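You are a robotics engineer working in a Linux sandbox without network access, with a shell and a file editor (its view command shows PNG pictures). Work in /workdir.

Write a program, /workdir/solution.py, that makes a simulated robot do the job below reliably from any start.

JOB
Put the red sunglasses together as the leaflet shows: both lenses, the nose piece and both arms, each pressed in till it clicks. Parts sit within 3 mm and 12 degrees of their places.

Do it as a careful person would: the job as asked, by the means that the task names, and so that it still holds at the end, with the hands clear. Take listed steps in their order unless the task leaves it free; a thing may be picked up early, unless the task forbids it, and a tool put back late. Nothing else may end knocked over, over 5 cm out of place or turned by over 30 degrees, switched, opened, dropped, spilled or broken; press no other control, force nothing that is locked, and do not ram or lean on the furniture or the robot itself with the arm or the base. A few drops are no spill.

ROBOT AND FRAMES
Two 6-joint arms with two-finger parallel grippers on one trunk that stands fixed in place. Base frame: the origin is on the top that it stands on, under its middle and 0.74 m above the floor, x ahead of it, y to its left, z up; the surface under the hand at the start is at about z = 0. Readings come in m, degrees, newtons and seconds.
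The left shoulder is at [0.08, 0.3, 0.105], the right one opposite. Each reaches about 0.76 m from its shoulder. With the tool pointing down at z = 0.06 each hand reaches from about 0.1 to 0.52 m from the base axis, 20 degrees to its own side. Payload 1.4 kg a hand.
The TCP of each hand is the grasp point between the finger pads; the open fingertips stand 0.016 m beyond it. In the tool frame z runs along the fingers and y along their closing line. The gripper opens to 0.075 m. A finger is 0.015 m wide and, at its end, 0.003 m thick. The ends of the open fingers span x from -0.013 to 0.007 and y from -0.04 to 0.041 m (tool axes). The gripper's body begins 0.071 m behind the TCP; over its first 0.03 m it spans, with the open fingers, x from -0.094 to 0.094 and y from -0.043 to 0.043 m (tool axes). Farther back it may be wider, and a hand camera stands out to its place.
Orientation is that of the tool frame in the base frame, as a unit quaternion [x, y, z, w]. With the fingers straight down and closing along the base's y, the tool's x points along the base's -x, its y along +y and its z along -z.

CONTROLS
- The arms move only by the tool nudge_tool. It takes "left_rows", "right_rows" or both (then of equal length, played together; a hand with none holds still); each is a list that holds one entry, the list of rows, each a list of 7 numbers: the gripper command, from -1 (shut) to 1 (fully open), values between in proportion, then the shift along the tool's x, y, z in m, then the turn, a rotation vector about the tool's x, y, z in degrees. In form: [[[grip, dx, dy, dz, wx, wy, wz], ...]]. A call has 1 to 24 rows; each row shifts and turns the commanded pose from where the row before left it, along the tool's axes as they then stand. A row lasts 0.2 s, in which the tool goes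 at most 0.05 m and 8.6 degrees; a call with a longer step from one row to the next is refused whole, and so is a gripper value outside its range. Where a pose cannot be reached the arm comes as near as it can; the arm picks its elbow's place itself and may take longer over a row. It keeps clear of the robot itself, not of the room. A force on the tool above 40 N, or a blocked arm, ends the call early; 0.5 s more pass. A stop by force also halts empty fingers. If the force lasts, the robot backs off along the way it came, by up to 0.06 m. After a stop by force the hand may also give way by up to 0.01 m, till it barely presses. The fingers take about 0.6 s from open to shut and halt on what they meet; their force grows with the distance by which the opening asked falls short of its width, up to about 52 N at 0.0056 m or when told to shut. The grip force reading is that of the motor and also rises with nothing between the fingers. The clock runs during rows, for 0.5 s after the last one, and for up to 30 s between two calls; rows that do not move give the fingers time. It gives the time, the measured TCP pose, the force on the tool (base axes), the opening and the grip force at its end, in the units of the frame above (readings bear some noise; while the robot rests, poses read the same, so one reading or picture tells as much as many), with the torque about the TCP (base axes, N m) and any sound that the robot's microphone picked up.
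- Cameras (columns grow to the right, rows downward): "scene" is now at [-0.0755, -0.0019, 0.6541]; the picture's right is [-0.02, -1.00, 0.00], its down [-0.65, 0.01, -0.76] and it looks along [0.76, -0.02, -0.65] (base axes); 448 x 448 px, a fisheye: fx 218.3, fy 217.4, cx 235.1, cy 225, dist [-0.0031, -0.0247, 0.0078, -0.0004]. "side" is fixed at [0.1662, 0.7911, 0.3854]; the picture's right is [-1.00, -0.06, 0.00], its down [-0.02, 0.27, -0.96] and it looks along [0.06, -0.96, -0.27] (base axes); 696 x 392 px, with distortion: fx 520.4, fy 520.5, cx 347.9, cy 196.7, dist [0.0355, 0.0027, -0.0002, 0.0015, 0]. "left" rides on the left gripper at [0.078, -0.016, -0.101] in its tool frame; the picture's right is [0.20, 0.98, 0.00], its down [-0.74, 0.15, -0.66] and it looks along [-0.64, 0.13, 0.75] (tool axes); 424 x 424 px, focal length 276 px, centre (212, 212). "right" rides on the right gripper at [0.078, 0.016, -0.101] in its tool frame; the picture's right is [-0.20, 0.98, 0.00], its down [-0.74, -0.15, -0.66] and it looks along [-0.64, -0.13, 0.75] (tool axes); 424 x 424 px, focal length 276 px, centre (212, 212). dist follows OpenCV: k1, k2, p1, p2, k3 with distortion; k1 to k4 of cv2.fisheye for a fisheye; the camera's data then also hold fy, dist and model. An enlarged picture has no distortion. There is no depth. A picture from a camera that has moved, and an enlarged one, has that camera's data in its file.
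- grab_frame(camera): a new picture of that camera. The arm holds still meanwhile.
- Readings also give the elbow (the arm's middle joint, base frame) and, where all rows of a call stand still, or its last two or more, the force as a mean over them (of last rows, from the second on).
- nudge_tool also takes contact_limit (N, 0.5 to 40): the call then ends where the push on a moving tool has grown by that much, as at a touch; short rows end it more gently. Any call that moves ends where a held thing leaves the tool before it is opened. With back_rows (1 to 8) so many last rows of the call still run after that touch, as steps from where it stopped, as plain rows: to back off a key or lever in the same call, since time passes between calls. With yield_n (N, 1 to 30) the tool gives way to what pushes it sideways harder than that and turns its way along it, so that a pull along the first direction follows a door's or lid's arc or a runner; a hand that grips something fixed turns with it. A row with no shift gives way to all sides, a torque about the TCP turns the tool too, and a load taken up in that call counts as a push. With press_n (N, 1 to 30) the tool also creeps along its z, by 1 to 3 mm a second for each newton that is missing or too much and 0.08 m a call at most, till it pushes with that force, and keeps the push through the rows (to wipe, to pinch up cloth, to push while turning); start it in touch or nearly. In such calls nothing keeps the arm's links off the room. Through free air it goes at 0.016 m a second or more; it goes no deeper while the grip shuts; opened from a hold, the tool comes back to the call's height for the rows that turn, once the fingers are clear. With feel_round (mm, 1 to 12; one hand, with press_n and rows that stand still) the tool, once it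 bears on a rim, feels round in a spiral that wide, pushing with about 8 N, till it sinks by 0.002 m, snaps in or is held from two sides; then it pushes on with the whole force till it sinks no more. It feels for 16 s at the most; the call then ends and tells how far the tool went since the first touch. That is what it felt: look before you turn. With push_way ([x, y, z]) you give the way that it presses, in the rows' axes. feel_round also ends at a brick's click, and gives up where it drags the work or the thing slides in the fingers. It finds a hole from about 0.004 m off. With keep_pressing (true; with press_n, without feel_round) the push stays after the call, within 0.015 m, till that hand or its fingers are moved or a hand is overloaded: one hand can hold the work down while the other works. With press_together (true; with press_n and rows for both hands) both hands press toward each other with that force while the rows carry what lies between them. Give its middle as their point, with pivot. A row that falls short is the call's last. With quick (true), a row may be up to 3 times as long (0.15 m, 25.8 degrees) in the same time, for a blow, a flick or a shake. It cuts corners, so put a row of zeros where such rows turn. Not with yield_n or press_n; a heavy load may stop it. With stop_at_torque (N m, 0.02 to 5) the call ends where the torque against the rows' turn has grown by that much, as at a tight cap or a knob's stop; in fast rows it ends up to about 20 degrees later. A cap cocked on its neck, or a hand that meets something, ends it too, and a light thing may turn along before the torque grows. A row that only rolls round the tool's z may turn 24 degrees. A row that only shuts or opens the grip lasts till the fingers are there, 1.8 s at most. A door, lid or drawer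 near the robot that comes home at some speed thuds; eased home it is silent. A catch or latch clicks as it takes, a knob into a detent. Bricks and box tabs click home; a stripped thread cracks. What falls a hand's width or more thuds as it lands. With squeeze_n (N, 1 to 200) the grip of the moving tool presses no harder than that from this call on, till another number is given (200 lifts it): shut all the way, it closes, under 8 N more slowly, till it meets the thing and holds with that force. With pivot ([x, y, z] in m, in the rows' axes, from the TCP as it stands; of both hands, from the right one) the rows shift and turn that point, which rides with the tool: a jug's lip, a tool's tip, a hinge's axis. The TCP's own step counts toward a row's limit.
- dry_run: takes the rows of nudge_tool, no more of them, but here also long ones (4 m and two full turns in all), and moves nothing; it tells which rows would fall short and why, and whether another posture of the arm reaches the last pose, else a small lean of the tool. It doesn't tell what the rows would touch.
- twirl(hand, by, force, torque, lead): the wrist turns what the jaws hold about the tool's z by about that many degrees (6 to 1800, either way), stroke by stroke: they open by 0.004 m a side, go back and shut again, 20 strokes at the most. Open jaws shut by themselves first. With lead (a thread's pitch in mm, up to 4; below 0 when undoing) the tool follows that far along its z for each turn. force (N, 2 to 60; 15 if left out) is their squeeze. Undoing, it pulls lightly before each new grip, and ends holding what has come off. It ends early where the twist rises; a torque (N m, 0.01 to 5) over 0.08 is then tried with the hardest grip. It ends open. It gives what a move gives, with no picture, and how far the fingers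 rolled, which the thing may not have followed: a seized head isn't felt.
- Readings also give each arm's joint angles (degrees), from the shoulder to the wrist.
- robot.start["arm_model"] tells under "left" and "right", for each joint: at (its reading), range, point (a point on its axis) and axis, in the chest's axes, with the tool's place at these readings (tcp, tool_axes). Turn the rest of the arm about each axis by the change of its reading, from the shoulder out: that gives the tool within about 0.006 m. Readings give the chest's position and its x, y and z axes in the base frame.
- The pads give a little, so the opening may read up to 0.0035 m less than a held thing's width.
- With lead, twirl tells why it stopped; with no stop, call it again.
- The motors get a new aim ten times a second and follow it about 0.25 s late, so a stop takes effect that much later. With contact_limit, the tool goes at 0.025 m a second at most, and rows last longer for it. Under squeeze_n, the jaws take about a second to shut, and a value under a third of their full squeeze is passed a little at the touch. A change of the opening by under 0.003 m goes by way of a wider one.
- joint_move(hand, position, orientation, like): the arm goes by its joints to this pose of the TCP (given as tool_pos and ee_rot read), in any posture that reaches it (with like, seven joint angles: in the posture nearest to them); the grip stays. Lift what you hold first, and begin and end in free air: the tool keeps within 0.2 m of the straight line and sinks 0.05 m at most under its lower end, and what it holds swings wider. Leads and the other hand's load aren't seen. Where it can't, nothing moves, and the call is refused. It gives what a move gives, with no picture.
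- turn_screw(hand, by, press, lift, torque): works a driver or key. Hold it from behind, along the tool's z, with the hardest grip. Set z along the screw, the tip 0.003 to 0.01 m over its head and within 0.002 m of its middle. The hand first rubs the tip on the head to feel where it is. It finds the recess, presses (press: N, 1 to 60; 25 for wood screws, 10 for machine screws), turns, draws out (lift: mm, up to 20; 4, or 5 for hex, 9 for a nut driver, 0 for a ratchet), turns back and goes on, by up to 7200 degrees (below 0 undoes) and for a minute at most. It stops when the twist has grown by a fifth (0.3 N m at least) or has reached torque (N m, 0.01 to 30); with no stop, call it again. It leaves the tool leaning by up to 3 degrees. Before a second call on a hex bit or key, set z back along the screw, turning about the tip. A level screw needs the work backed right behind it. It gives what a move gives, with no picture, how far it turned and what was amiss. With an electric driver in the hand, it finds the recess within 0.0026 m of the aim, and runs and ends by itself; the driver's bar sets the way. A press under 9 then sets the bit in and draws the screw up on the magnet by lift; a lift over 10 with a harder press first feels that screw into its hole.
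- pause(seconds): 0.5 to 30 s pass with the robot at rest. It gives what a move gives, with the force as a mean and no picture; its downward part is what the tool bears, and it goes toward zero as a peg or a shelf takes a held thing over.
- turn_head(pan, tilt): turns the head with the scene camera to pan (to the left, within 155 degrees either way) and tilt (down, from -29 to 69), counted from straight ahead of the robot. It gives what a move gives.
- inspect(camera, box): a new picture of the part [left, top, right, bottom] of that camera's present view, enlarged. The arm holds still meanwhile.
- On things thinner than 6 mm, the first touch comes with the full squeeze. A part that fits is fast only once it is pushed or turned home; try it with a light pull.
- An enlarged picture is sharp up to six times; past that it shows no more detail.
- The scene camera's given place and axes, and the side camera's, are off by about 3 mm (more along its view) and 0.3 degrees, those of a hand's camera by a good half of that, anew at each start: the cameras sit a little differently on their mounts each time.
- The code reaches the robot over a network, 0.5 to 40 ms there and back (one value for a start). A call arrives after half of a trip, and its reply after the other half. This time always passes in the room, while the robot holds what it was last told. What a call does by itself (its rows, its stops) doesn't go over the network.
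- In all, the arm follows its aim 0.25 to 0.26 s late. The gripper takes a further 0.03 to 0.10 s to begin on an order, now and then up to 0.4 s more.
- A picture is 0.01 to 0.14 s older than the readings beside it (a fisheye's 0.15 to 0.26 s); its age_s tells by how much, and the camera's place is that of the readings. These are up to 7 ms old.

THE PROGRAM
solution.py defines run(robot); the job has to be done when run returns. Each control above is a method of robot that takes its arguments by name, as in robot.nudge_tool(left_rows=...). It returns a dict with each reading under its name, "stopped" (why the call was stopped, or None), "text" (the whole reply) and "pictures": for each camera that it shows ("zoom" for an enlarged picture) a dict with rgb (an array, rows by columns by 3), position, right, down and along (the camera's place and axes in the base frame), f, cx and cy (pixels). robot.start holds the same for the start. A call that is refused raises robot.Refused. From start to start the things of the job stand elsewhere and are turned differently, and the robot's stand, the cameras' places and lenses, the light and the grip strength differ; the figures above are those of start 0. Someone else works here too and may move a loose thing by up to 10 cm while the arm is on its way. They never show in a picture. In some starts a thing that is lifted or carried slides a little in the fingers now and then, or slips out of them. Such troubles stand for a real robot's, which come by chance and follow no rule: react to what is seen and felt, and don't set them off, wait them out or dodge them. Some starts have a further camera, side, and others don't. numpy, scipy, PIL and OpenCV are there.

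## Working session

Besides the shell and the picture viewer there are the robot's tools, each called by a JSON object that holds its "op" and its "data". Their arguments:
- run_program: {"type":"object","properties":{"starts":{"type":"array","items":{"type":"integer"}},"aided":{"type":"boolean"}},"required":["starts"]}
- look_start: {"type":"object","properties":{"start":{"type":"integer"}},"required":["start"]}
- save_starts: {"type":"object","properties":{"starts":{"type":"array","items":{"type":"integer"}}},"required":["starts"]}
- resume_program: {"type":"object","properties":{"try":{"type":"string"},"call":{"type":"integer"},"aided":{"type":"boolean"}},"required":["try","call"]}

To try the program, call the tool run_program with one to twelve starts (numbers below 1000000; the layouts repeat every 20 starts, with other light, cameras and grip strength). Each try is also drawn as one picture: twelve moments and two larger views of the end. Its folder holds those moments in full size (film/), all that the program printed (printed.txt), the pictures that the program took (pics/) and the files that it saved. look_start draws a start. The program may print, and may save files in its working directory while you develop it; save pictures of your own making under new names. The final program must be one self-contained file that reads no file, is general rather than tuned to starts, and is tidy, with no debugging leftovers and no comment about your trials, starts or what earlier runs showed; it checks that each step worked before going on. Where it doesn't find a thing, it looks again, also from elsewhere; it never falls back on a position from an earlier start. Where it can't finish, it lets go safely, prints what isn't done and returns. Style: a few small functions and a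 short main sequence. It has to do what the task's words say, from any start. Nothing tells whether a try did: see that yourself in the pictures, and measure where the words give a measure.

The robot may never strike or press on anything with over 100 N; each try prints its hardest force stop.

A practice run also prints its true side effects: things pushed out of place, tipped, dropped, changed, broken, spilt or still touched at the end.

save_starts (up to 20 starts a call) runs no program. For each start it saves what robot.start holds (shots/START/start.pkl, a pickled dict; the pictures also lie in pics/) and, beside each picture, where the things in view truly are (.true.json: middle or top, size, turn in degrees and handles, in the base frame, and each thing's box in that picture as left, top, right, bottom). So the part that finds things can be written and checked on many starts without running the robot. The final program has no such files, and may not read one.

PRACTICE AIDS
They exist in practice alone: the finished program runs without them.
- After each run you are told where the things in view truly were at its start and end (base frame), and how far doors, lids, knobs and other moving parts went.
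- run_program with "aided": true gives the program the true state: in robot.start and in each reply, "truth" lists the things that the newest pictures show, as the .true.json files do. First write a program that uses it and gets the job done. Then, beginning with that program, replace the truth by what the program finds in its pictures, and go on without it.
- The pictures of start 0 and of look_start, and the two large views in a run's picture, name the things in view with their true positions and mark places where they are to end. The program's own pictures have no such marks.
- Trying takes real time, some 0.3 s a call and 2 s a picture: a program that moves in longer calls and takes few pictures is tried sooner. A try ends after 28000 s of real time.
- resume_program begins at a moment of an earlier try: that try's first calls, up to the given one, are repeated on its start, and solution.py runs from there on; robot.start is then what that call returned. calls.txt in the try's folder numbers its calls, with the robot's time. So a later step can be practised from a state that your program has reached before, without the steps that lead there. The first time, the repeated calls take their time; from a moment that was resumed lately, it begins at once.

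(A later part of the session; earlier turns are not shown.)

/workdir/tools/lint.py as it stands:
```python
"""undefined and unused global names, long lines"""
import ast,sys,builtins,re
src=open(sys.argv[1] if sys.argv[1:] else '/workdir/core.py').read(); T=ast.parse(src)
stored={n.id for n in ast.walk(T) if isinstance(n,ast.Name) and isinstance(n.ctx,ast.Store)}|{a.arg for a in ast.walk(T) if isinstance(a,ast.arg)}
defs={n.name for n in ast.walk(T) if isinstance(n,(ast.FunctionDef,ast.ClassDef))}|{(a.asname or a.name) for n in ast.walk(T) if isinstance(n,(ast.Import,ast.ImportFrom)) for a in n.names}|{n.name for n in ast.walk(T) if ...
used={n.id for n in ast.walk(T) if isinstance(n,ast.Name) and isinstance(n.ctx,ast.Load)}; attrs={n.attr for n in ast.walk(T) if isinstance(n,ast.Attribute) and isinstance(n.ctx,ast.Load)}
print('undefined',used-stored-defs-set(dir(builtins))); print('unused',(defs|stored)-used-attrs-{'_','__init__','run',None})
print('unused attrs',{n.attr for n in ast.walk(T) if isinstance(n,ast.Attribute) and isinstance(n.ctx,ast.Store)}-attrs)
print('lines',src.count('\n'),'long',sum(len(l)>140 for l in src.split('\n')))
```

{"op": "run_program", "data": {"starts": [240,241,242,243,244,245,246,247,248,249,250,251]}}

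```text
start 240: the program ran to its end; ended at 299 s after 278 calls; force stops 0; side effects: none; picture: runs/054_start240/film.png
truly, at the start (base frame, m): dark lens middle [0.194, 0.07, 0.024], turned -90.0 degrees; sunglasses arm middle [0.297, 0.062, 0.08], turned -90.0 degrees; dark lens middle [0.194, -0.23, 0.024], turned -90.0 degrees; sunglasses arm middle [0.297, -0.218, 0.08], turned -90.0 degrees; nose piece middle [0.322, -0.156, 0.015], turned -29.0 degrees; green work board middle [0.284, -0.08, 0.019], turned -90.0 degrees; sunglasses frame middle [0.224, -0.08, 0.016], turned -90.0 degrees; leaflet middle [0.58, -0.054, 0.133], turned -90.0 degrees; folded grey t-shirt middle [0.1, 0.598, 0.029], turned -89.0 degrees; folded grey t-shirt middle [0.107, 0.601, 0.009], turned -91.0 degrees
truly, at the end (base frame, m): dark lens middle [0.223, -0.046, 0.012], turned -92.0 degrees; sunglasses arm middle [0.224, -0.012, 0.081], turned -91.0 degrees; dark lens middle [0.222, -0.115, 0.012], turned -91.0 degrees; sunglasses arm middle [0.221, -0.149, 0.081], turned -91.0 degrees; nose piece middle [0.223, -0.08, 0.021], turned -90.0 degrees; green work board middle [0.284, -0.08, 0.019], turned -90.0 degrees; leaflet middle [0.58, -0.054, 0.133], turned -90.0 degrees; sunglasses frame middle [0.222, -0.08, 0.016], turned -91.0 degrees; folded grey t-shirt middle [0.1, 0.598, 0.029], turned -89.0 degrees
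All five parts have clicked in.

start 241: the program ran to its end; ended at 306 s after 272 calls; force stops 0; side effects: none; picture: runs/054_start241/film.png
truly, at the start (base frame, m): dark lens middle [0.244, 0.12, 0.024], turned -90.0 degrees; sunglasses arm middle [0.347, 0.112, 0.08], turned -90.0 degrees; dark lens middle [0.244, -0.18, 0.024], turned -90.0 degrees; sunglasses arm middle [0.347, -0.168, 0.08], turned -90.0 degrees; nose piece middle [0.334, 0.031, 0.015], turned 95.0 degrees; green work board middle [0.334, -0.03, 0.019], turned -90.0 degrees; leaflet middle [0.618, -0.068, 0.133], turned -90.0 degrees; sunglasses frame middle [0.274, -0.03, 0.016], turned -90.0 degrees; folded grey t-shirt middle [0.15, 0.648, 0.029], turned -89.0 degrees
truly, at the end (base frame, m): dark lens middle [0.273, 0.003, 0.012], turned -91.0 degrees; sunglasses arm middle [0.274, 0.037, 0.081], turned -90.0 degrees; dark lens middle [0.273, -0.066, 0.012], turned -91.0 degrees; sunglasses arm middle [0.273, -0.1, 0.081], turned -91.0 degrees; nose piece middle [0.274, -0.031, 0.021], turned -92.0 degrees; green work board middle [0.334, -0.03, 0.019], turned -90.0 degrees; leaflet middle [0.618, -0.068, 0.133], turned -90.0 degrees; sunglasses frame middle [0.273, -0.032, 0.016], turned -91.0 degrees; folded grey t-shirt middle [0.15, 0.648, 0.029], turned -89.0 degrees
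All five parts have clicked in.

start 242: the program ran to its end; ended at 298 s after 267 calls; force stops 0; side effects: none; picture: runs/054_start242/film.png
truly, at the start (base frame, m): dark lens middle [0.194, 0.07, 0.024], turned -90.0 degrees; sunglasses arm middle [0.297, 0.062, 0.08], turned -90.0 degrees; dark lens middle [0.194, -0.23, 0.024], turned -90.0 degrees; sunglasses arm middle [0.297, -0.218, 0.08], turned -90.0 degrees; nose piece middle [0.305, -0.306, 0.015], turned -146.0 degrees; green work board middle [0.284, -0.08, 0.019], turned -90.0 degrees; leaflet middle [0.57, -0.064, 0.133], turned -92.0 degrees; sunglasses frame middle [0.224, -0.08, 0.016], turned -90.0 degrees; folded grey t-shirt middle [0.1, 0.598, 0.029], turned -89.0 degrees; folded grey t-shirt middle [0.107, 0.601, 0.009], turned -91.0 degrees
truly, at the end (base frame, m): dark lens middle [0.223, -0.045, 0.012], turned -90.0 degrees; sunglasses arm middle [0.223, -0.011, 0.081], turned -90.0 degrees; dark lens middle [0.223, -0.114, 0.012], turned -90.0 degrees; sunglasses arm middle [0.224, -0.148, 0.081], turned -90.0 degrees; nose piece middle [0.224, -0.08, 0.021], turned -86.0 degrees; green work board middle [0.284, -0.08, 0.019], turned -90.0 degrees; leaflet middle [0.57, -0.064, 0.133], turned -92.0 degrees; sunglasses frame middle [0.223, -0.08, 0.016], turned -90.0 degrees; folded grey t-shirt middle [0.1, 0.598, 0.029], turned -89.0 degrees
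All five parts have clicked in.

start 243: the program ran to its end; ended at 324 s after 286 calls; force stops 0; side effects: none; picture: runs/054_start243/film.png
truly, at the start (base frame, m): dark lens middle [0.244, 0.22, 0.024], turned -90.0 degrees; sunglasses arm middle [0.347, 0.212, 0.08], turned -90.0 degrees; dark lens middle [0.244, -0.08, 0.024], turned -90.0 degrees; sunglasses arm middle [0.347, -0.068, 0.08], turned -90.0 degrees; green work board middle [0.334, 0.07, 0.019], turned -90.0 degrees; sunglasses frame middle [0.274, 0.07, 0.016], turned -90.0 degrees; leaflet middle [0.635, 0.065, 0.133], turned -89.0 degrees
truly, at the end (base frame, m): dark lens middle [0.272, 0.105, 0.012], turned -91.0 degrees; sunglasses arm middle [0.273, 0.139, 0.081], turned -92.0 degrees; dark lens middle [0.271, 0.036, 0.012], turned -91.0 degrees; sunglasses arm middle [0.271, 0.002, 0.081], turned -91.0 degrees; nose piece middle [0.272, 0.07, 0.021], turned -90.0 degrees; green work board middle [0.334, 0.07, 0.019], turned -90.0 degrees; sunglasses frame middle [0.271, 0.07, 0.016], turned -91.0 degrees; leaflet middle [0.635, 0.065, 0.133], turned -89.0 degrees
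All five parts have clicked in.

start 244: the program ran to its end; ended at 283 s after 263 calls; force stops 0; side effects: none; picture: runs/054_start244/film.png
truly, at the start (base frame, m): dark lens middle [0.244, 0.22, 0.024], turned -90.0 degrees; sunglasses arm middle [0.347, 0.212, 0.08], turned -90.0 degrees; dark lens middle [0.244, -0.08, 0.024], turned -90.0 degrees; sunglasses arm middle [0.347, -0.068, 0.08], turned -90.0 degrees; nose piece middle [0.39, -0.159, 0.015], turned -42.0 degrees; green work board middle [0.334, 0.07, 0.019], turned -90.0 degrees; sunglasses frame middle [0.274, 0.07, 0.016], turned -90.0 degrees; leaflet middle [0.631, 0.044, 0.133], turned -88.0 degrees
truly, at the end (base frame, m): dark lens middle [0.273, 0.105, 0.012], turned -89.0 degrees; sunglasses arm middle [0.274, 0.139, 0.081], turned -89.0 degrees; dark lens middle [0.275, 0.036, 0.012], turned -89.0 degrees; sunglasses arm middle [0.276, 0.002, 0.081], turned -89.0 degrees; nose piece middle [0.275, 0.07, 0.021], turned -89.0 degrees; green work board middle [0.334, 0.07, 0.019], turned -90.0 degrees; sunglasses frame middle [0.274, 0.07, 0.016], turned -89.0 degrees; leaflet middle [0.631, 0.044, 0.133], turned -88.0 degrees
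All five parts have clicked in.

start 245: the program ran to its end; ended at 290 s after 259 calls; force stops 0; side effects: none; picture: runs/054_start245/film.png
truly, at the start (base frame, m): dark lens middle [0.244, 0.17, 0.024], turned -90.0 degrees; sunglasses arm middle [0.347, 0.162, 0.08], turned -90.0 degrees; dark lens middle [0.244, -0.13, 0.024], turned -90.0 degrees; sunglasses arm middle [0.347, -0.118, 0.08], turned -90.0 degrees; nose piece middle [0.414, 0.052, 0.015], turned 126.0 degrees; leaflet middle [0.627, 0.129, 0.133], turned -92.0 degrees; green work board middle [0.334, 0.02, 0.019], turned -90.0 degrees; sunglasses frame middle [0.274, 0.02, 0.016], turned -90.0 degrees
truly, at the end (base frame, m): dark lens middle [0.273, 0.054, 0.012], turned -90.0 degrees; sunglasses arm middle [0.274, 0.088, 0.081], turned -89.0 degrees; dark lens middle [0.274, -0.015, 0.012], turned -90.0 degrees; sunglasses arm middle [0.274, -0.049, 0.081], turned -89.0 degrees; nose piece middle [0.274, 0.02, 0.021], turned -90.0 degrees; leaflet middle [0.627, 0.129, 0.133], turned -92.0 degrees; green work board middle [0.334, 0.02, 0.019], turned -90.0 degrees; sunglasses frame middle [0.273, 0.02, 0.016], turned -90.0 degrees
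All five parts have clicked in.

start 246: the program ran to its end; ended at 325 s after 296 calls; force stops 0; side effects: none; picture: runs/054_start246/film.png
truly, at the start (base frame, m): dark lens middle [0.244, 0.12, 0.024], turned -90.0 degrees; sunglasses arm middle [0.347, 0.112, 0.08], turned -90.0 degrees; dark lens middle [0.244, -0.18, 0.024], turned -90.0 degrees; sunglasses arm middle [0.347, -0.168, 0.08], turned -90.0 degrees; nose piece middle [0.417, 0.093, 0.015], turned 151.0 degrees; green work board middle [0.334, -0.03, 0.019], turned -90.0 degrees; sunglasses frame middle [0.274, -0.03, 0.016], turned -90.0 degrees; leaflet middle [0.628, -0.026, 0.133], turned -87.0 degrees; folded grey t-shirt middle [0.15, 0.648, 0.029], turned -89.0 degrees
truly, at the end (base frame, m): dark lens middle [0.273, 0.005, 0.012], turned -90.0 degrees; sunglasses arm middle [0.274, 0.039, 0.081], turned -91.0 degrees; dark lens middle [0.273, -0.064, 0.012], turned -90.0 degrees; sunglasses arm middle [0.273, -0.098, 0.081], turned -90.0 degrees; nose piece middle [0.274, -0.03, 0.021], turned -91.0 degrees; green work board middle [0.334, -0.03, 0.019], turned -90.0 degrees; sunglasses frame middle [0.273, -0.03, 0.016], turned -90.0 degrees; leaflet middle [0.628, -0.026, 0.133], turned -87.0 degrees
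Setback: the nose piece is not where it was.
All five parts have clicked in.

start 247: the program ran to its end; ended at 300 s after 276 calls; force stops 0; side effects: none; picture: runs/054_start247/film.png
truly, at the start (base frame, m): dark lens middle [0.244, 0.17, 0.024], turned -90.0 degrees; sunglasses arm middle [0.347, 0.162, 0.08], turned -90.0 degrees; dark lens middle [0.244, -0.13, 0.024], turned -90.0 degrees; sunglasses arm middle [0.347, -0.118, 0.08], turned -90.0 degrees; nose piece middle [0.396, -0.176, 0.015], turned -179.0 degrees; green work board middle [0.334, 0.02, 0.019], turned -90.0 degrees; sunglasses frame middle [0.274, 0.02, 0.016], turned -90.0 degrees; leaflet middle [0.617, -0.024, 0.133], turned -89.0 degrees
truly, at the end (base frame, m): dark lens middle [0.273, 0.055, 0.012], turned -90.0 degrees; sunglasses arm middle [0.273, 0.088, 0.081], turned -89.0 degrees; dark lens middle [0.273, -0.014, 0.012], turned -90.0 degrees; sunglasses arm middle [0.273, -0.048, 0.081], turned -90.0 degrees; nose piece middle [0.273, 0.02, 0.021], turned -90.0 degrees; green work board middle [0.334, 0.02, 0.019], turned -90.0 degrees; sunglasses frame middle [0.273, 0.02, 0.016], turned -90.0 degrees; leaflet middle [0.617, -0.024, 0.133], turned -89.0 degrees
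All five parts have clicked in.

start 248: the program ran to its end; ended at 331 s after 297 calls; force stops 0; side effects: none; picture: runs/054_start248/film.png
truly, at the start (base frame, m): dark lens middle [0.194, 0.12, 0.024], turned -90.0 degrees; sunglasses arm middle [0.297, 0.112, 0.08], turned -90.0 degrees; dark lens middle [0.194, -0.18, 0.024], turned -90.0 degrees; sunglasses arm middle [0.297, -0.168, 0.08], turned -90.0 degrees; nose piece middle [0.14, 0.156, 0.015], turned 101.0 degrees; leaflet middle [0.571, 0.095, 0.133], turned -89.0 degrees; green work board middle [0.284, -0.03, 0.019], turned -90.0 degrees; sunglasses frame middle [0.224, -0.03, 0.016], turned -90.0 degrees
truly, at the end (base frame, m): dark lens middle [0.224, 0.004, 0.012], turned -90.0 degrees; sunglasses arm middle [0.224, 0.038, 0.081], turned -90.0 degrees; dark lens middle [0.224, -0.065, 0.012], turned -90.0 degrees; sunglasses arm middle [0.224, -0.099, 0.081], turned -90.0 degrees; nose piece middle [0.224, -0.031, 0.021], turned -90.0 degrees; leaflet middle [0.571, 0.095, 0.133], turned -89.0 degrees; green work board middle [0.284, -0.03, 0.019], turned -90.0 degrees; sunglasses frame middle [0.224, -0.031, 0.016], turned -90.0 degrees
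Setback: the lens slipped out.
All five parts have clicked in.

start 249: the program ran to its end; ended at 301 s after 261 calls; force stops 0; side effects: none; picture: runs/054_start249/film.png
truly, at the start (base frame, m): dark lens middle [0.194, 0.17, 0.024], turned -90.0 degrees; sunglasses arm middle [0.297, 0.162, 0.08], turned -90.0 degrees; dark lens middle [0.194, -0.13, 0.024], turned -90.0 degrees; sunglasses arm middle [0.297, -0.118, 0.08], turned -90.0 degrees; nose piece middle [0.346, 0.186, 0.015], turned -154.0 degrees; leaflet middle [0.58, -0.068, 0.133], turned -89.0 degrees; green work board middle [0.284, 0.02, 0.019], turned -90.0 degrees; sunglasses frame middle [0.224, 0.02, 0.016], turned -90.0 degrees
truly, at the end (base frame, m): dark lens middle [0.224, 0.055, 0.012], turned -90.0 degrees; sunglasses arm middle [0.224, 0.089, 0.081], turned -90.0 degrees; dark lens middle [0.224, -0.014, 0.012], turned -90.0 degrees; sunglasses arm middle [0.224, -0.049, 0.081], turned -89.0 degrees; nose piece middle [0.225, 0.02, 0.021], turned -89.0 degrees; leaflet middle [0.58, -0.068, 0.133], turned -89.0 degrees; green work board middle [0.284, 0.02, 0.019], turned -90.0 degrees; sunglasses frame middle [0.224, 0.02, 0.016], turned -90.0 degrees
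All five parts have clicked in.

start 250: the program ran to its end; ended at 362 s after 317 calls; force stops 0; side effects: none; picture: runs/054_start250/film.png
truly, at the start (base frame, m): dark lens middle [0.244, 0.17, 0.024], turned -90.0 degrees; sunglasses arm middle [0.347, 0.162, 0.08], turned -90.0 degrees; dark lens middle [0.244, -0.13, 0.024], turned -90.0 degrees; sunglasses arm middle [0.347, -0.118, 0.08], turned -90.0 degrees; nose piece middle [0.296, -0.153, 0.015], turned 92.0 degrees; green work board middle [0.334, 0.02, 0.019], turned -90.0 degrees; sunglasses frame middle [0.274, 0.02, 0.016], turned -90.0 degrees; leaflet middle [0.627, 0.05, 0.133], turned -91.0 degrees
truly, at the end (base frame, m): dark lens middle [0.273, 0.054, 0.012], turned -90.0 degrees; sunglasses arm middle [0.273, 0.088, 0.081], turned -89.0 degrees; dark lens middle [0.273, -0.015, 0.012], turned -91.0 degrees; sunglasses arm middle [0.273, -0.049, 0.081], turned -91.0 degrees; nose piece middle [0.273, 0.02, 0.021], turned -90.0 degrees; green work board middle [0.334, 0.02, 0.019], turned -90.0 degrees; leaflet middle [0.627, 0.05, 0.133], turned -91.0 degrees; sunglasses frame middle [0.273, 0.02, 0.016], turned -90.0 degrees
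All five parts have clicked in.

start 251: the program ran to its end; ended at 324 s after 282 calls; force stops 0; side effects: none; picture: runs/054_start251/film.png
truly, at the start (base frame, m): dark lens middle [0.244, 0.12, 0.024], turned -90.0 degrees; sunglasses arm middle [0.347, 0.112, 0.08], turned -90.0 degrees; dark lens middle [0.244, -0.18, 0.024], turned -90.0 degrees; sunglasses arm middle [0.347, -0.168, 0.08], turned -90.0 degrees; nose piece middle [0.156, -0.057, 0.01], turned 167.0 degrees; green work board middle [0.334, -0.03, 0.019], turned -90.0 degrees; sunglasses frame middle [0.274, -0.03, 0.016], turned -90.0 degrees; leaflet middle [0.617, 0.028, 0.133], turned -90.0 degrees; folded grey t-shirt middle [0.15, 0.648, 0.029], turned -89.0 degrees
truly, at the end (base frame, m): dark lens middle [0.273, 0.005, 0.012], turned -89.0 degrees; sunglasses arm middle [0.273, 0.039, 0.081], turned -90.0 degrees; dark lens middle [0.273, -0.064, 0.012], turned -90.0 degrees; sunglasses arm middle [0.274, -0.098, 0.081], turned -89.0 degrees; nose piece middle [0.274, -0.03, 0.021], turned -90.0 degrees; green work board middle [0.334, -0.03, 0.019], turned -90.0 degrees; sunglasses frame middle [0.273, -0.03, 0.016], turned -90.0 degrees; leaflet middle [0.617, 0.028, 0.133], turned -90.0 degrees
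All five parts have clicked in.
```

```bash
cd /workdir && cp solution.py fallback_054.py; cmp solution.py core.py
```

```text
(no output)
```

{"op": "run_program", "data": {"starts": [252,253,254,255,256,257,258,259]}}

```text
start 252: the program ran to its end; ended at 301 s after 290 calls; force stops 0; side effects: none; picture: runs/055_start252/film.png
truly, at the start (base frame, m): dark lens middle [0.244, 0.07, 0.024], turned -90.0 degrees; sunglasses arm middle [0.347, 0.062, 0.08], turned -90.0 degrees; dark lens middle [0.244, -0.23, 0.024], turned -90.0 degrees; sunglasses arm middle [0.347, -0.218, 0.08], turned -90.0 degrees; nose piece middle [0.448, -0.239, 0.015], turned -12.0 degrees; green work board middle [0.334, -0.08, 0.019], turned -90.0 degrees; sunglasses frame middle [0.274, -0.08, 0.016], turned -90.0 degrees; leaflet middle [0.629, -0.041, 0.133], turned -89.0 degrees; folded grey t-shirt middle [0.15, 0.598, 0.029], turned -89.0 degrees; folded grey t-shirt middle [0.157, 0.601, 0.009], turned -91.0 degrees
truly, at the end (base frame, m): dark lens middle [0.273, -0.046, 0.012], turned -89.0 degrees; sunglasses arm middle [0.273, -0.012, 0.081], turned -88.0 degrees; dark lens middle [0.274, -0.115, 0.012], turned -89.0 degrees; sunglasses arm middle [0.275, -0.149, 0.081], turned -89.0 degrees; nose piece middle [0.274, -0.081, 0.021], turned -89.0 degrees; green work board middle [0.334, -0.08, 0.019], turned -90.0 degrees; sunglasses frame middle [0.273, -0.081, 0.016], turned -89.0 degrees; leaflet middle [0.629, -0.041, 0.133], turned -89.0 degrees; folded grey t-shirt middle [0.15, 0.598, 0.029], turned -89.0 degrees; folded grey t-shirt middle [0.157, 0.601, 0.009], turned -91.0 degrees
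All five parts have clicked in.

start 253: the program ran to its end; ended at 309 s after 289 calls; force stops 0; side effects: none; picture: runs/055_start253/film.png
truly, at the start (base frame, m): dark lens middle [0.244, 0.12, 0.024], turned -90.0 degrees; sunglasses arm middle [0.347, 0.112, 0.08], turned -90.0 degrees; dark lens middle [0.244, -0.18, 0.024], turned -90.0 degrees; sunglasses arm middle [0.347, -0.168, 0.08], turned -90.0 degrees; nose piece middle [0.283, 0.208, 0.015], turned -69.0 degrees; green work board middle [0.334, -0.03, 0.019], turned -90.0 degrees; sunglasses frame middle [0.274, -0.03, 0.016], turned -90.0 degrees; leaflet middle [0.626, -0.067, 0.133], turned -91.0 degrees; folded grey t-shirt middle [0.15, 0.648, 0.029], turned -89.0 degrees
truly, at the end (base frame, m): dark lens middle [0.273, 0.004, 0.012], turned -90.0 degrees; sunglasses arm middle [0.273, 0.038, 0.081], turned -89.0 degrees; dark lens middle [0.273, -0.065, 0.012], turned -90.0 degrees; sunglasses arm middle [0.274, -0.099, 0.081], turned -86.0 degrees; nose piece middle [0.274, -0.03, 0.021], turned -90.0 degrees; green work board middle [0.334, -0.03, 0.019], turned -90.0 degrees; leaflet middle [0.626, -0.067, 0.133], turned -91.0 degrees; sunglasses frame middle [0.273, -0.03, 0.016], turned -90.0 degrees
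All five parts have clicked in.

start 254: the program ran to its end; ended at 312 s after 286 calls; force stops 0; side effects: none; picture: runs/055_start254/film.png
truly, at the start (base frame, m): dark lens middle [0.244, 0.12, 0.024], turned -90.0 degrees; sunglasses arm middle [0.347, 0.112, 0.08], turned -90.0 degrees; dark lens middle [0.244, -0.18, 0.024], turned -90.0 degrees; sunglasses arm middle [0.347, -0.168, 0.08], turned -90.0 degrees; nose piece middle [0.188, 0.181, 0.015], turned 145.0 degrees; green work board middle [0.334, -0.03, 0.019], turned -90.0 degrees; sunglasses frame middle [0.274, -0.03, 0.016], turned -90.0 degrees; leaflet middle [0.622, -0.048, 0.133], turned -92.0 degrees; folded grey t-shirt middle [0.15, 0.648, 0.029], turned -89.0 degrees
truly, at the end (base frame, m): dark lens middle [0.273, 0.004, 0.012], turned -89.0 degrees; sunglasses arm middle [0.274, 0.038, 0.081], turned -90.0 degrees; dark lens middle [0.273, -0.065, 0.012], turned -91.0 degrees; sunglasses arm middle [0.274, -0.099, 0.081], turned -89.0 degrees; nose piece middle [0.274, -0.031, 0.021], turned -90.0 degrees; green work board middle [0.334, -0.03, 0.019], turned -90.0 degrees; sunglasses frame middle [0.273, -0.031, 0.016], turned -90.0 degrees; leaflet middle [0.622, -0.048, 0.133], turned -92.0 degrees
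All five parts have clicked in.

start 255: the program ran to its end; ended at 313 s after 296 calls; force stops 0; side effects: none; picture: runs/055_start255/film.png
truly, at the start (base frame, m): dark lens middle [0.244, 0.17, 0.024], turned -90.0 degrees; sunglasses arm middle [0.347, 0.162, 0.08], turned -90.0 degrees; dark lens middle [0.244, -0.13, 0.024], turned -90.0 degrees; sunglasses arm middle [0.347, -0.118, 0.08], turned -90.0 degrees; nose piece middle [0.329, -0.011, 0.015], turned -35.0 degrees; green work board middle [0.334, 0.02, 0.019], turned -90.0 degrees; sunglasses frame middle [0.274, 0.02, 0.016], turned -90.0 degrees; leaflet middle [0.626, 0.05, 0.133], turned -92.0 degrees
truly, at the end (base frame, m): dark lens middle [0.275, 0.054, 0.012], turned -91.0 degrees; sunglasses arm middle [0.276, 0.088, 0.081], turned -91.0 degrees; dark lens middle [0.274, -0.015, 0.012], turned -90.0 degrees; sunglasses arm middle [0.274, -0.049, 0.081], turned -90.0 degrees; nose piece middle [0.275, 0.019, 0.021], turned -91.0 degrees; green work board middle [0.334, 0.02, 0.019], turned -90.0 degrees; sunglasses frame middle [0.274, 0.019, 0.016], turned -91.0 degrees; leaflet middle [0.626, 0.05, 0.133], turned -92.0 degrees
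All five parts have clicked in.

start 256: the program ran to its end; ended at 328 s after 288 calls; force stops 0; side effects: none; picture: runs/055_start256/film.png
truly, at the start (base frame, m): dark lens middle [0.194, 0.12, 0.024], turned -90.0 degrees; sunglasses arm middle [0.297, 0.112, 0.08], turned -90.0 degrees; dark lens middle [0.194, -0.18, 0.024], turned -90.0 degrees; sunglasses arm middle [0.297, -0.168, 0.08], turned -90.0 degrees; nose piece middle [0.294, 0.145, 0.015], turned 5.0 degrees; leaflet middle [0.565, 0.075, 0.133], turned -89.0 degrees; green work board middle [0.284, -0.03, 0.019], turned -90.0 degrees; sunglasses frame middle [0.224, -0.03, 0.016], turned -90.0 degrees
truly, at the end (base frame, m): dark lens middle [0.221, 0.004, 0.012], turned -88.0 degrees; sunglasses arm middle [0.221, 0.038, 0.081], turned -88.0 degrees; dark lens middle [0.224, -0.065, 0.012], turned -88.0 degrees; sunglasses arm middle [0.226, -0.099, 0.081], turned -88.0 degrees; nose piece middle [0.224, -0.03, 0.021], turned -88.0 degrees; leaflet middle [0.565, 0.075, 0.133], turned -89.0 degrees; green work board middle [0.284, -0.03, 0.019], turned -90.0 degrees; sunglasses frame middle [0.223, -0.03, 0.016], turned -88.0 degrees
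All five parts have clicked in.

start 257: the program ran to its end; ended at 433 s after 384 calls; force stops 0; side effects: none; picture: runs/055_start257/film.png
truly, at the start (base frame, m): dark lens middle [0.244, 0.07, 0.024], turned -90.0 degrees; sunglasses arm middle [0.347, 0.062, 0.08], turned -90.0 degrees; dark lens middle [0.244, -0.23, 0.024], turned -90.0 degrees; sunglasses arm middle [0.347, -0.218, 0.08], turned -90.0 degrees; nose piece middle [0.084, -0.041, 0.007], turned -3.0 degrees; green work board middle [0.334, -0.08, 0.019], turned -90.0 degrees; sunglasses frame middle [0.274, -0.08, 0.016], turned -90.0 degrees; leaflet middle [0.625, -0.084, 0.133], turned -92.0 degrees; folded grey t-shirt middle [0.15, 0.598, 0.029], turned -89.0 degrees; folded grey t-shirt middle [0.157, 0.601, 0.009], turned -91.0 degrees
truly, at the end (base frame, m): dark lens middle [0.273, -0.045, 0.012], turned -89.0 degrees; sunglasses arm middle [0.273, -0.011, 0.081], turned -90.0 degrees; dark lens middle [0.275, -0.114, 0.012], turned -89.0 degrees; sunglasses arm middle [0.276, -0.148, 0.081], turned -88.0 degrees; nose piece middle [0.275, -0.08, 0.021], turned -89.0 degrees; green work board middle [0.334, -0.08, 0.019], turned -90.0 degrees; sunglasses frame middle [0.274, -0.08, 0.016], turned -89.0 degrees; leaflet middle [0.625, -0.084, 0.133], turned -92.0 degrees; folded grey t-shirt middle [0.15, 0.598, 0.029], turned -89.0 degrees; folded grey t-shirt middle [0.157, 0.601, 0.009], turned -91.0 degrees
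Setback: the lens slipped out.
All five parts have clicked in.

start 258: the program ran to its end; ended at 280 s after 247 calls; force stops 0; side effects: none; picture: runs/055_start258/film.png
truly, at the start (base frame, m): dark lens middle [0.244, 0.12, 0.024], turned -90.0 degrees; sunglasses arm middle [0.347, 0.112, 0.08], turned -90.0 degrees; dark lens middle [0.244, -0.18, 0.024], turned -90.0 degrees; sunglasses arm middle [0.347, -0.168, 0.08], turned -90.0 degrees; nose piece middle [0.091, 0.078, 0.007], turned 115.0 degrees; green work board middle [0.334, -0.03, 0.019], turned -90.0 degrees; sunglasses frame middle [0.274, -0.03, 0.016], turned -90.0 degrees; leaflet middle [0.633, -0.044, 0.133], turned -92.0 degrees; folded grey t-shirt middle [0.15, 0.648, 0.029], turned -89.0 degrees
truly, at the end (base frame, m): dark lens middle [0.273, 0.004, 0.012], turned -89.0 degrees; sunglasses arm middle [0.274, 0.038, 0.081], turned -90.0 degrees; dark lens middle [0.274, -0.065, 0.012], turned -89.0 degrees; sunglasses arm middle [0.275, -0.099, 0.081], turned -89.0 degrees; nose piece middle [0.275, -0.031, 0.021], turned -91.0 degrees; green work board middle [0.334, -0.03, 0.019], turned -90.0 degrees; sunglasses frame middle [0.274, -0.031, 0.016], turned -89.0 degrees; leaflet middle [0.633, -0.044, 0.133], turned -92.0 degrees
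All five parts have clicked in.

start 259: the program ran to its end; ended at 360 s after 306 calls; force stops 0; side effects: none; picture: runs/055_start259/film.png
truly, at the start (base frame, m): dark lens middle [0.244, 0.12, 0.024], turned -90.0 degrees; sunglasses arm middle [0.347, 0.112, 0.08], turned -90.0 degrees; dark lens middle [0.244, -0.18, 0.024], turned -90.0 degrees; sunglasses arm middle [0.347, -0.168, 0.08], turned -90.0 degrees; nose piece middle [0.172, 0.054, 0.015], turned -32.0 degrees; green work board middle [0.334, -0.03, 0.019], turned -90.0 degrees; sunglasses frame middle [0.274, -0.03, 0.016], turned -90.0 degrees; leaflet middle [0.624, -0.064, 0.133], turned -91.0 degrees; folded grey t-shirt middle [0.15, 0.648, 0.029], turned -89.0 degrees; folded grey t-shirt middle [0.157, 0.651, 0.009], turned -91.0 degrees
truly, at the end (base frame, m): dark lens middle [0.273, 0.003, 0.012], turned -90.0 degrees; sunglasses arm middle [0.274, 0.037, 0.081], turned -90.0 degrees; dark lens middle [0.274, -0.066, 0.012], turned -90.0 degrees; sunglasses arm middle [0.274, -0.1, 0.081], turned -90.0 degrees; nose piece middle [0.274, -0.031, 0.021], turned -90.0 degrees; green work board middle [0.334, -0.03, 0.019], turned -90.0 degrees; leaflet middle [0.624, -0.064, 0.133], turned -91.0 degrees; sunglasses frame middle [0.274, -0.031, 0.016], turned -90.0 degrees; folded grey t-shirt middle [0.15, 0.648, 0.029], turned -89.0 degrees
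All five parts have clicked in.
```

View /workdir/runs/054_start248/film.png

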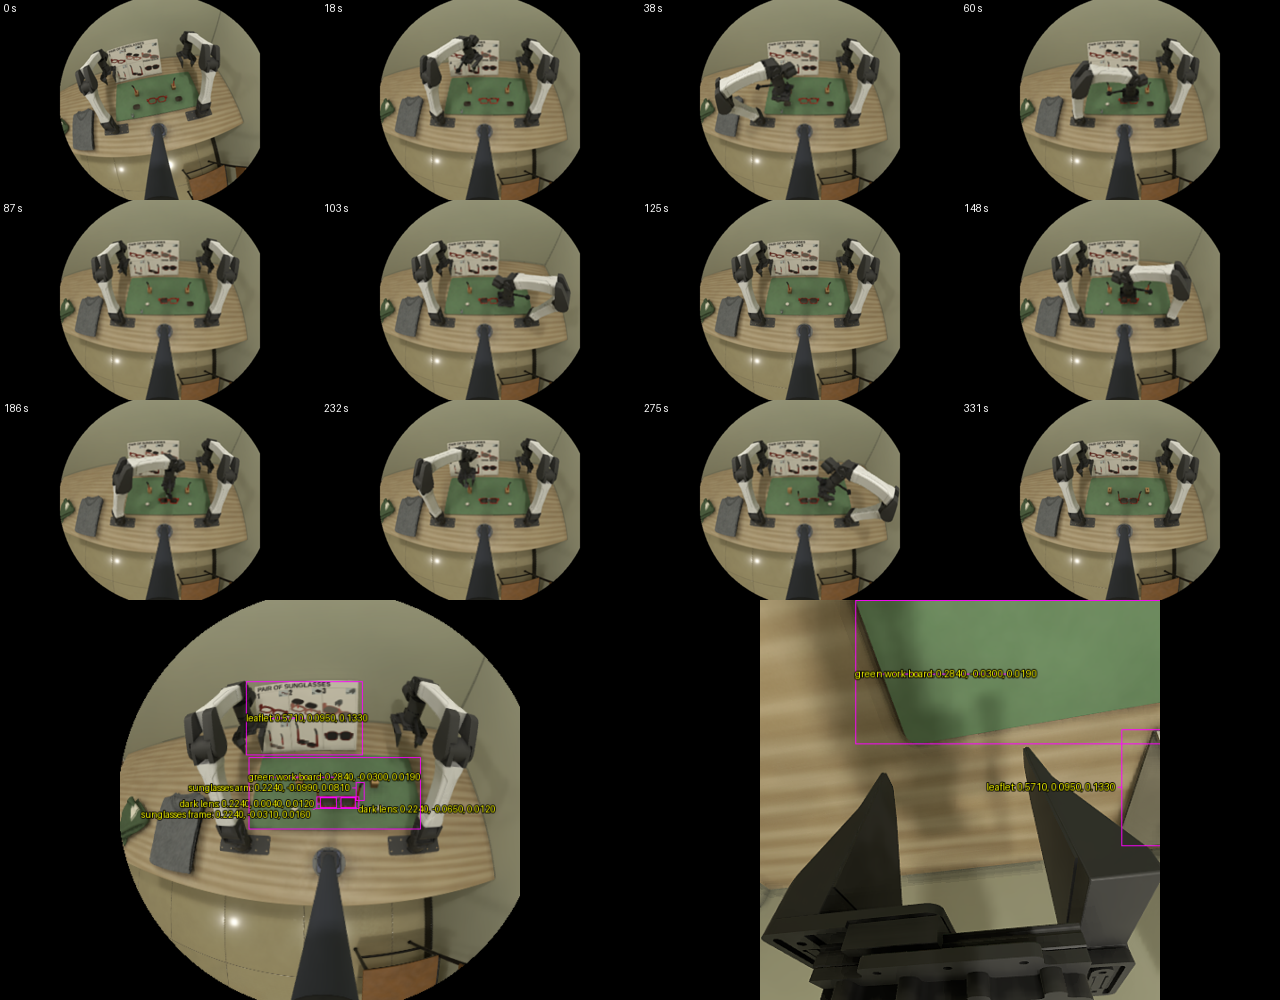

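```bash
cd /workdir && cmp solution.py fallback_054.py && cmp solution.py core.py && echo identical && python3 tools/lint.py && grep -n "^import\|^from" solution.py | wc -l && grep -c "import dev\|pickle\|truth" solution.py; grep -H Setback runs/05[45]_*/printed.txt; grep -l "All five parts" runs/05[45]_*/printed.txt | wc -l
```

```text
identical
undefined set()
unused set()
unused attrs set()
lines 1541 long 0
11
0
runs/054_start246/printed.txt:Setback: the nose piece is not where it was.
runs/054_start248/printed.txt:Setback: the lens slipped out.
runs/055_start257/printed.txt:Setback: the lens slipped out.
20
```

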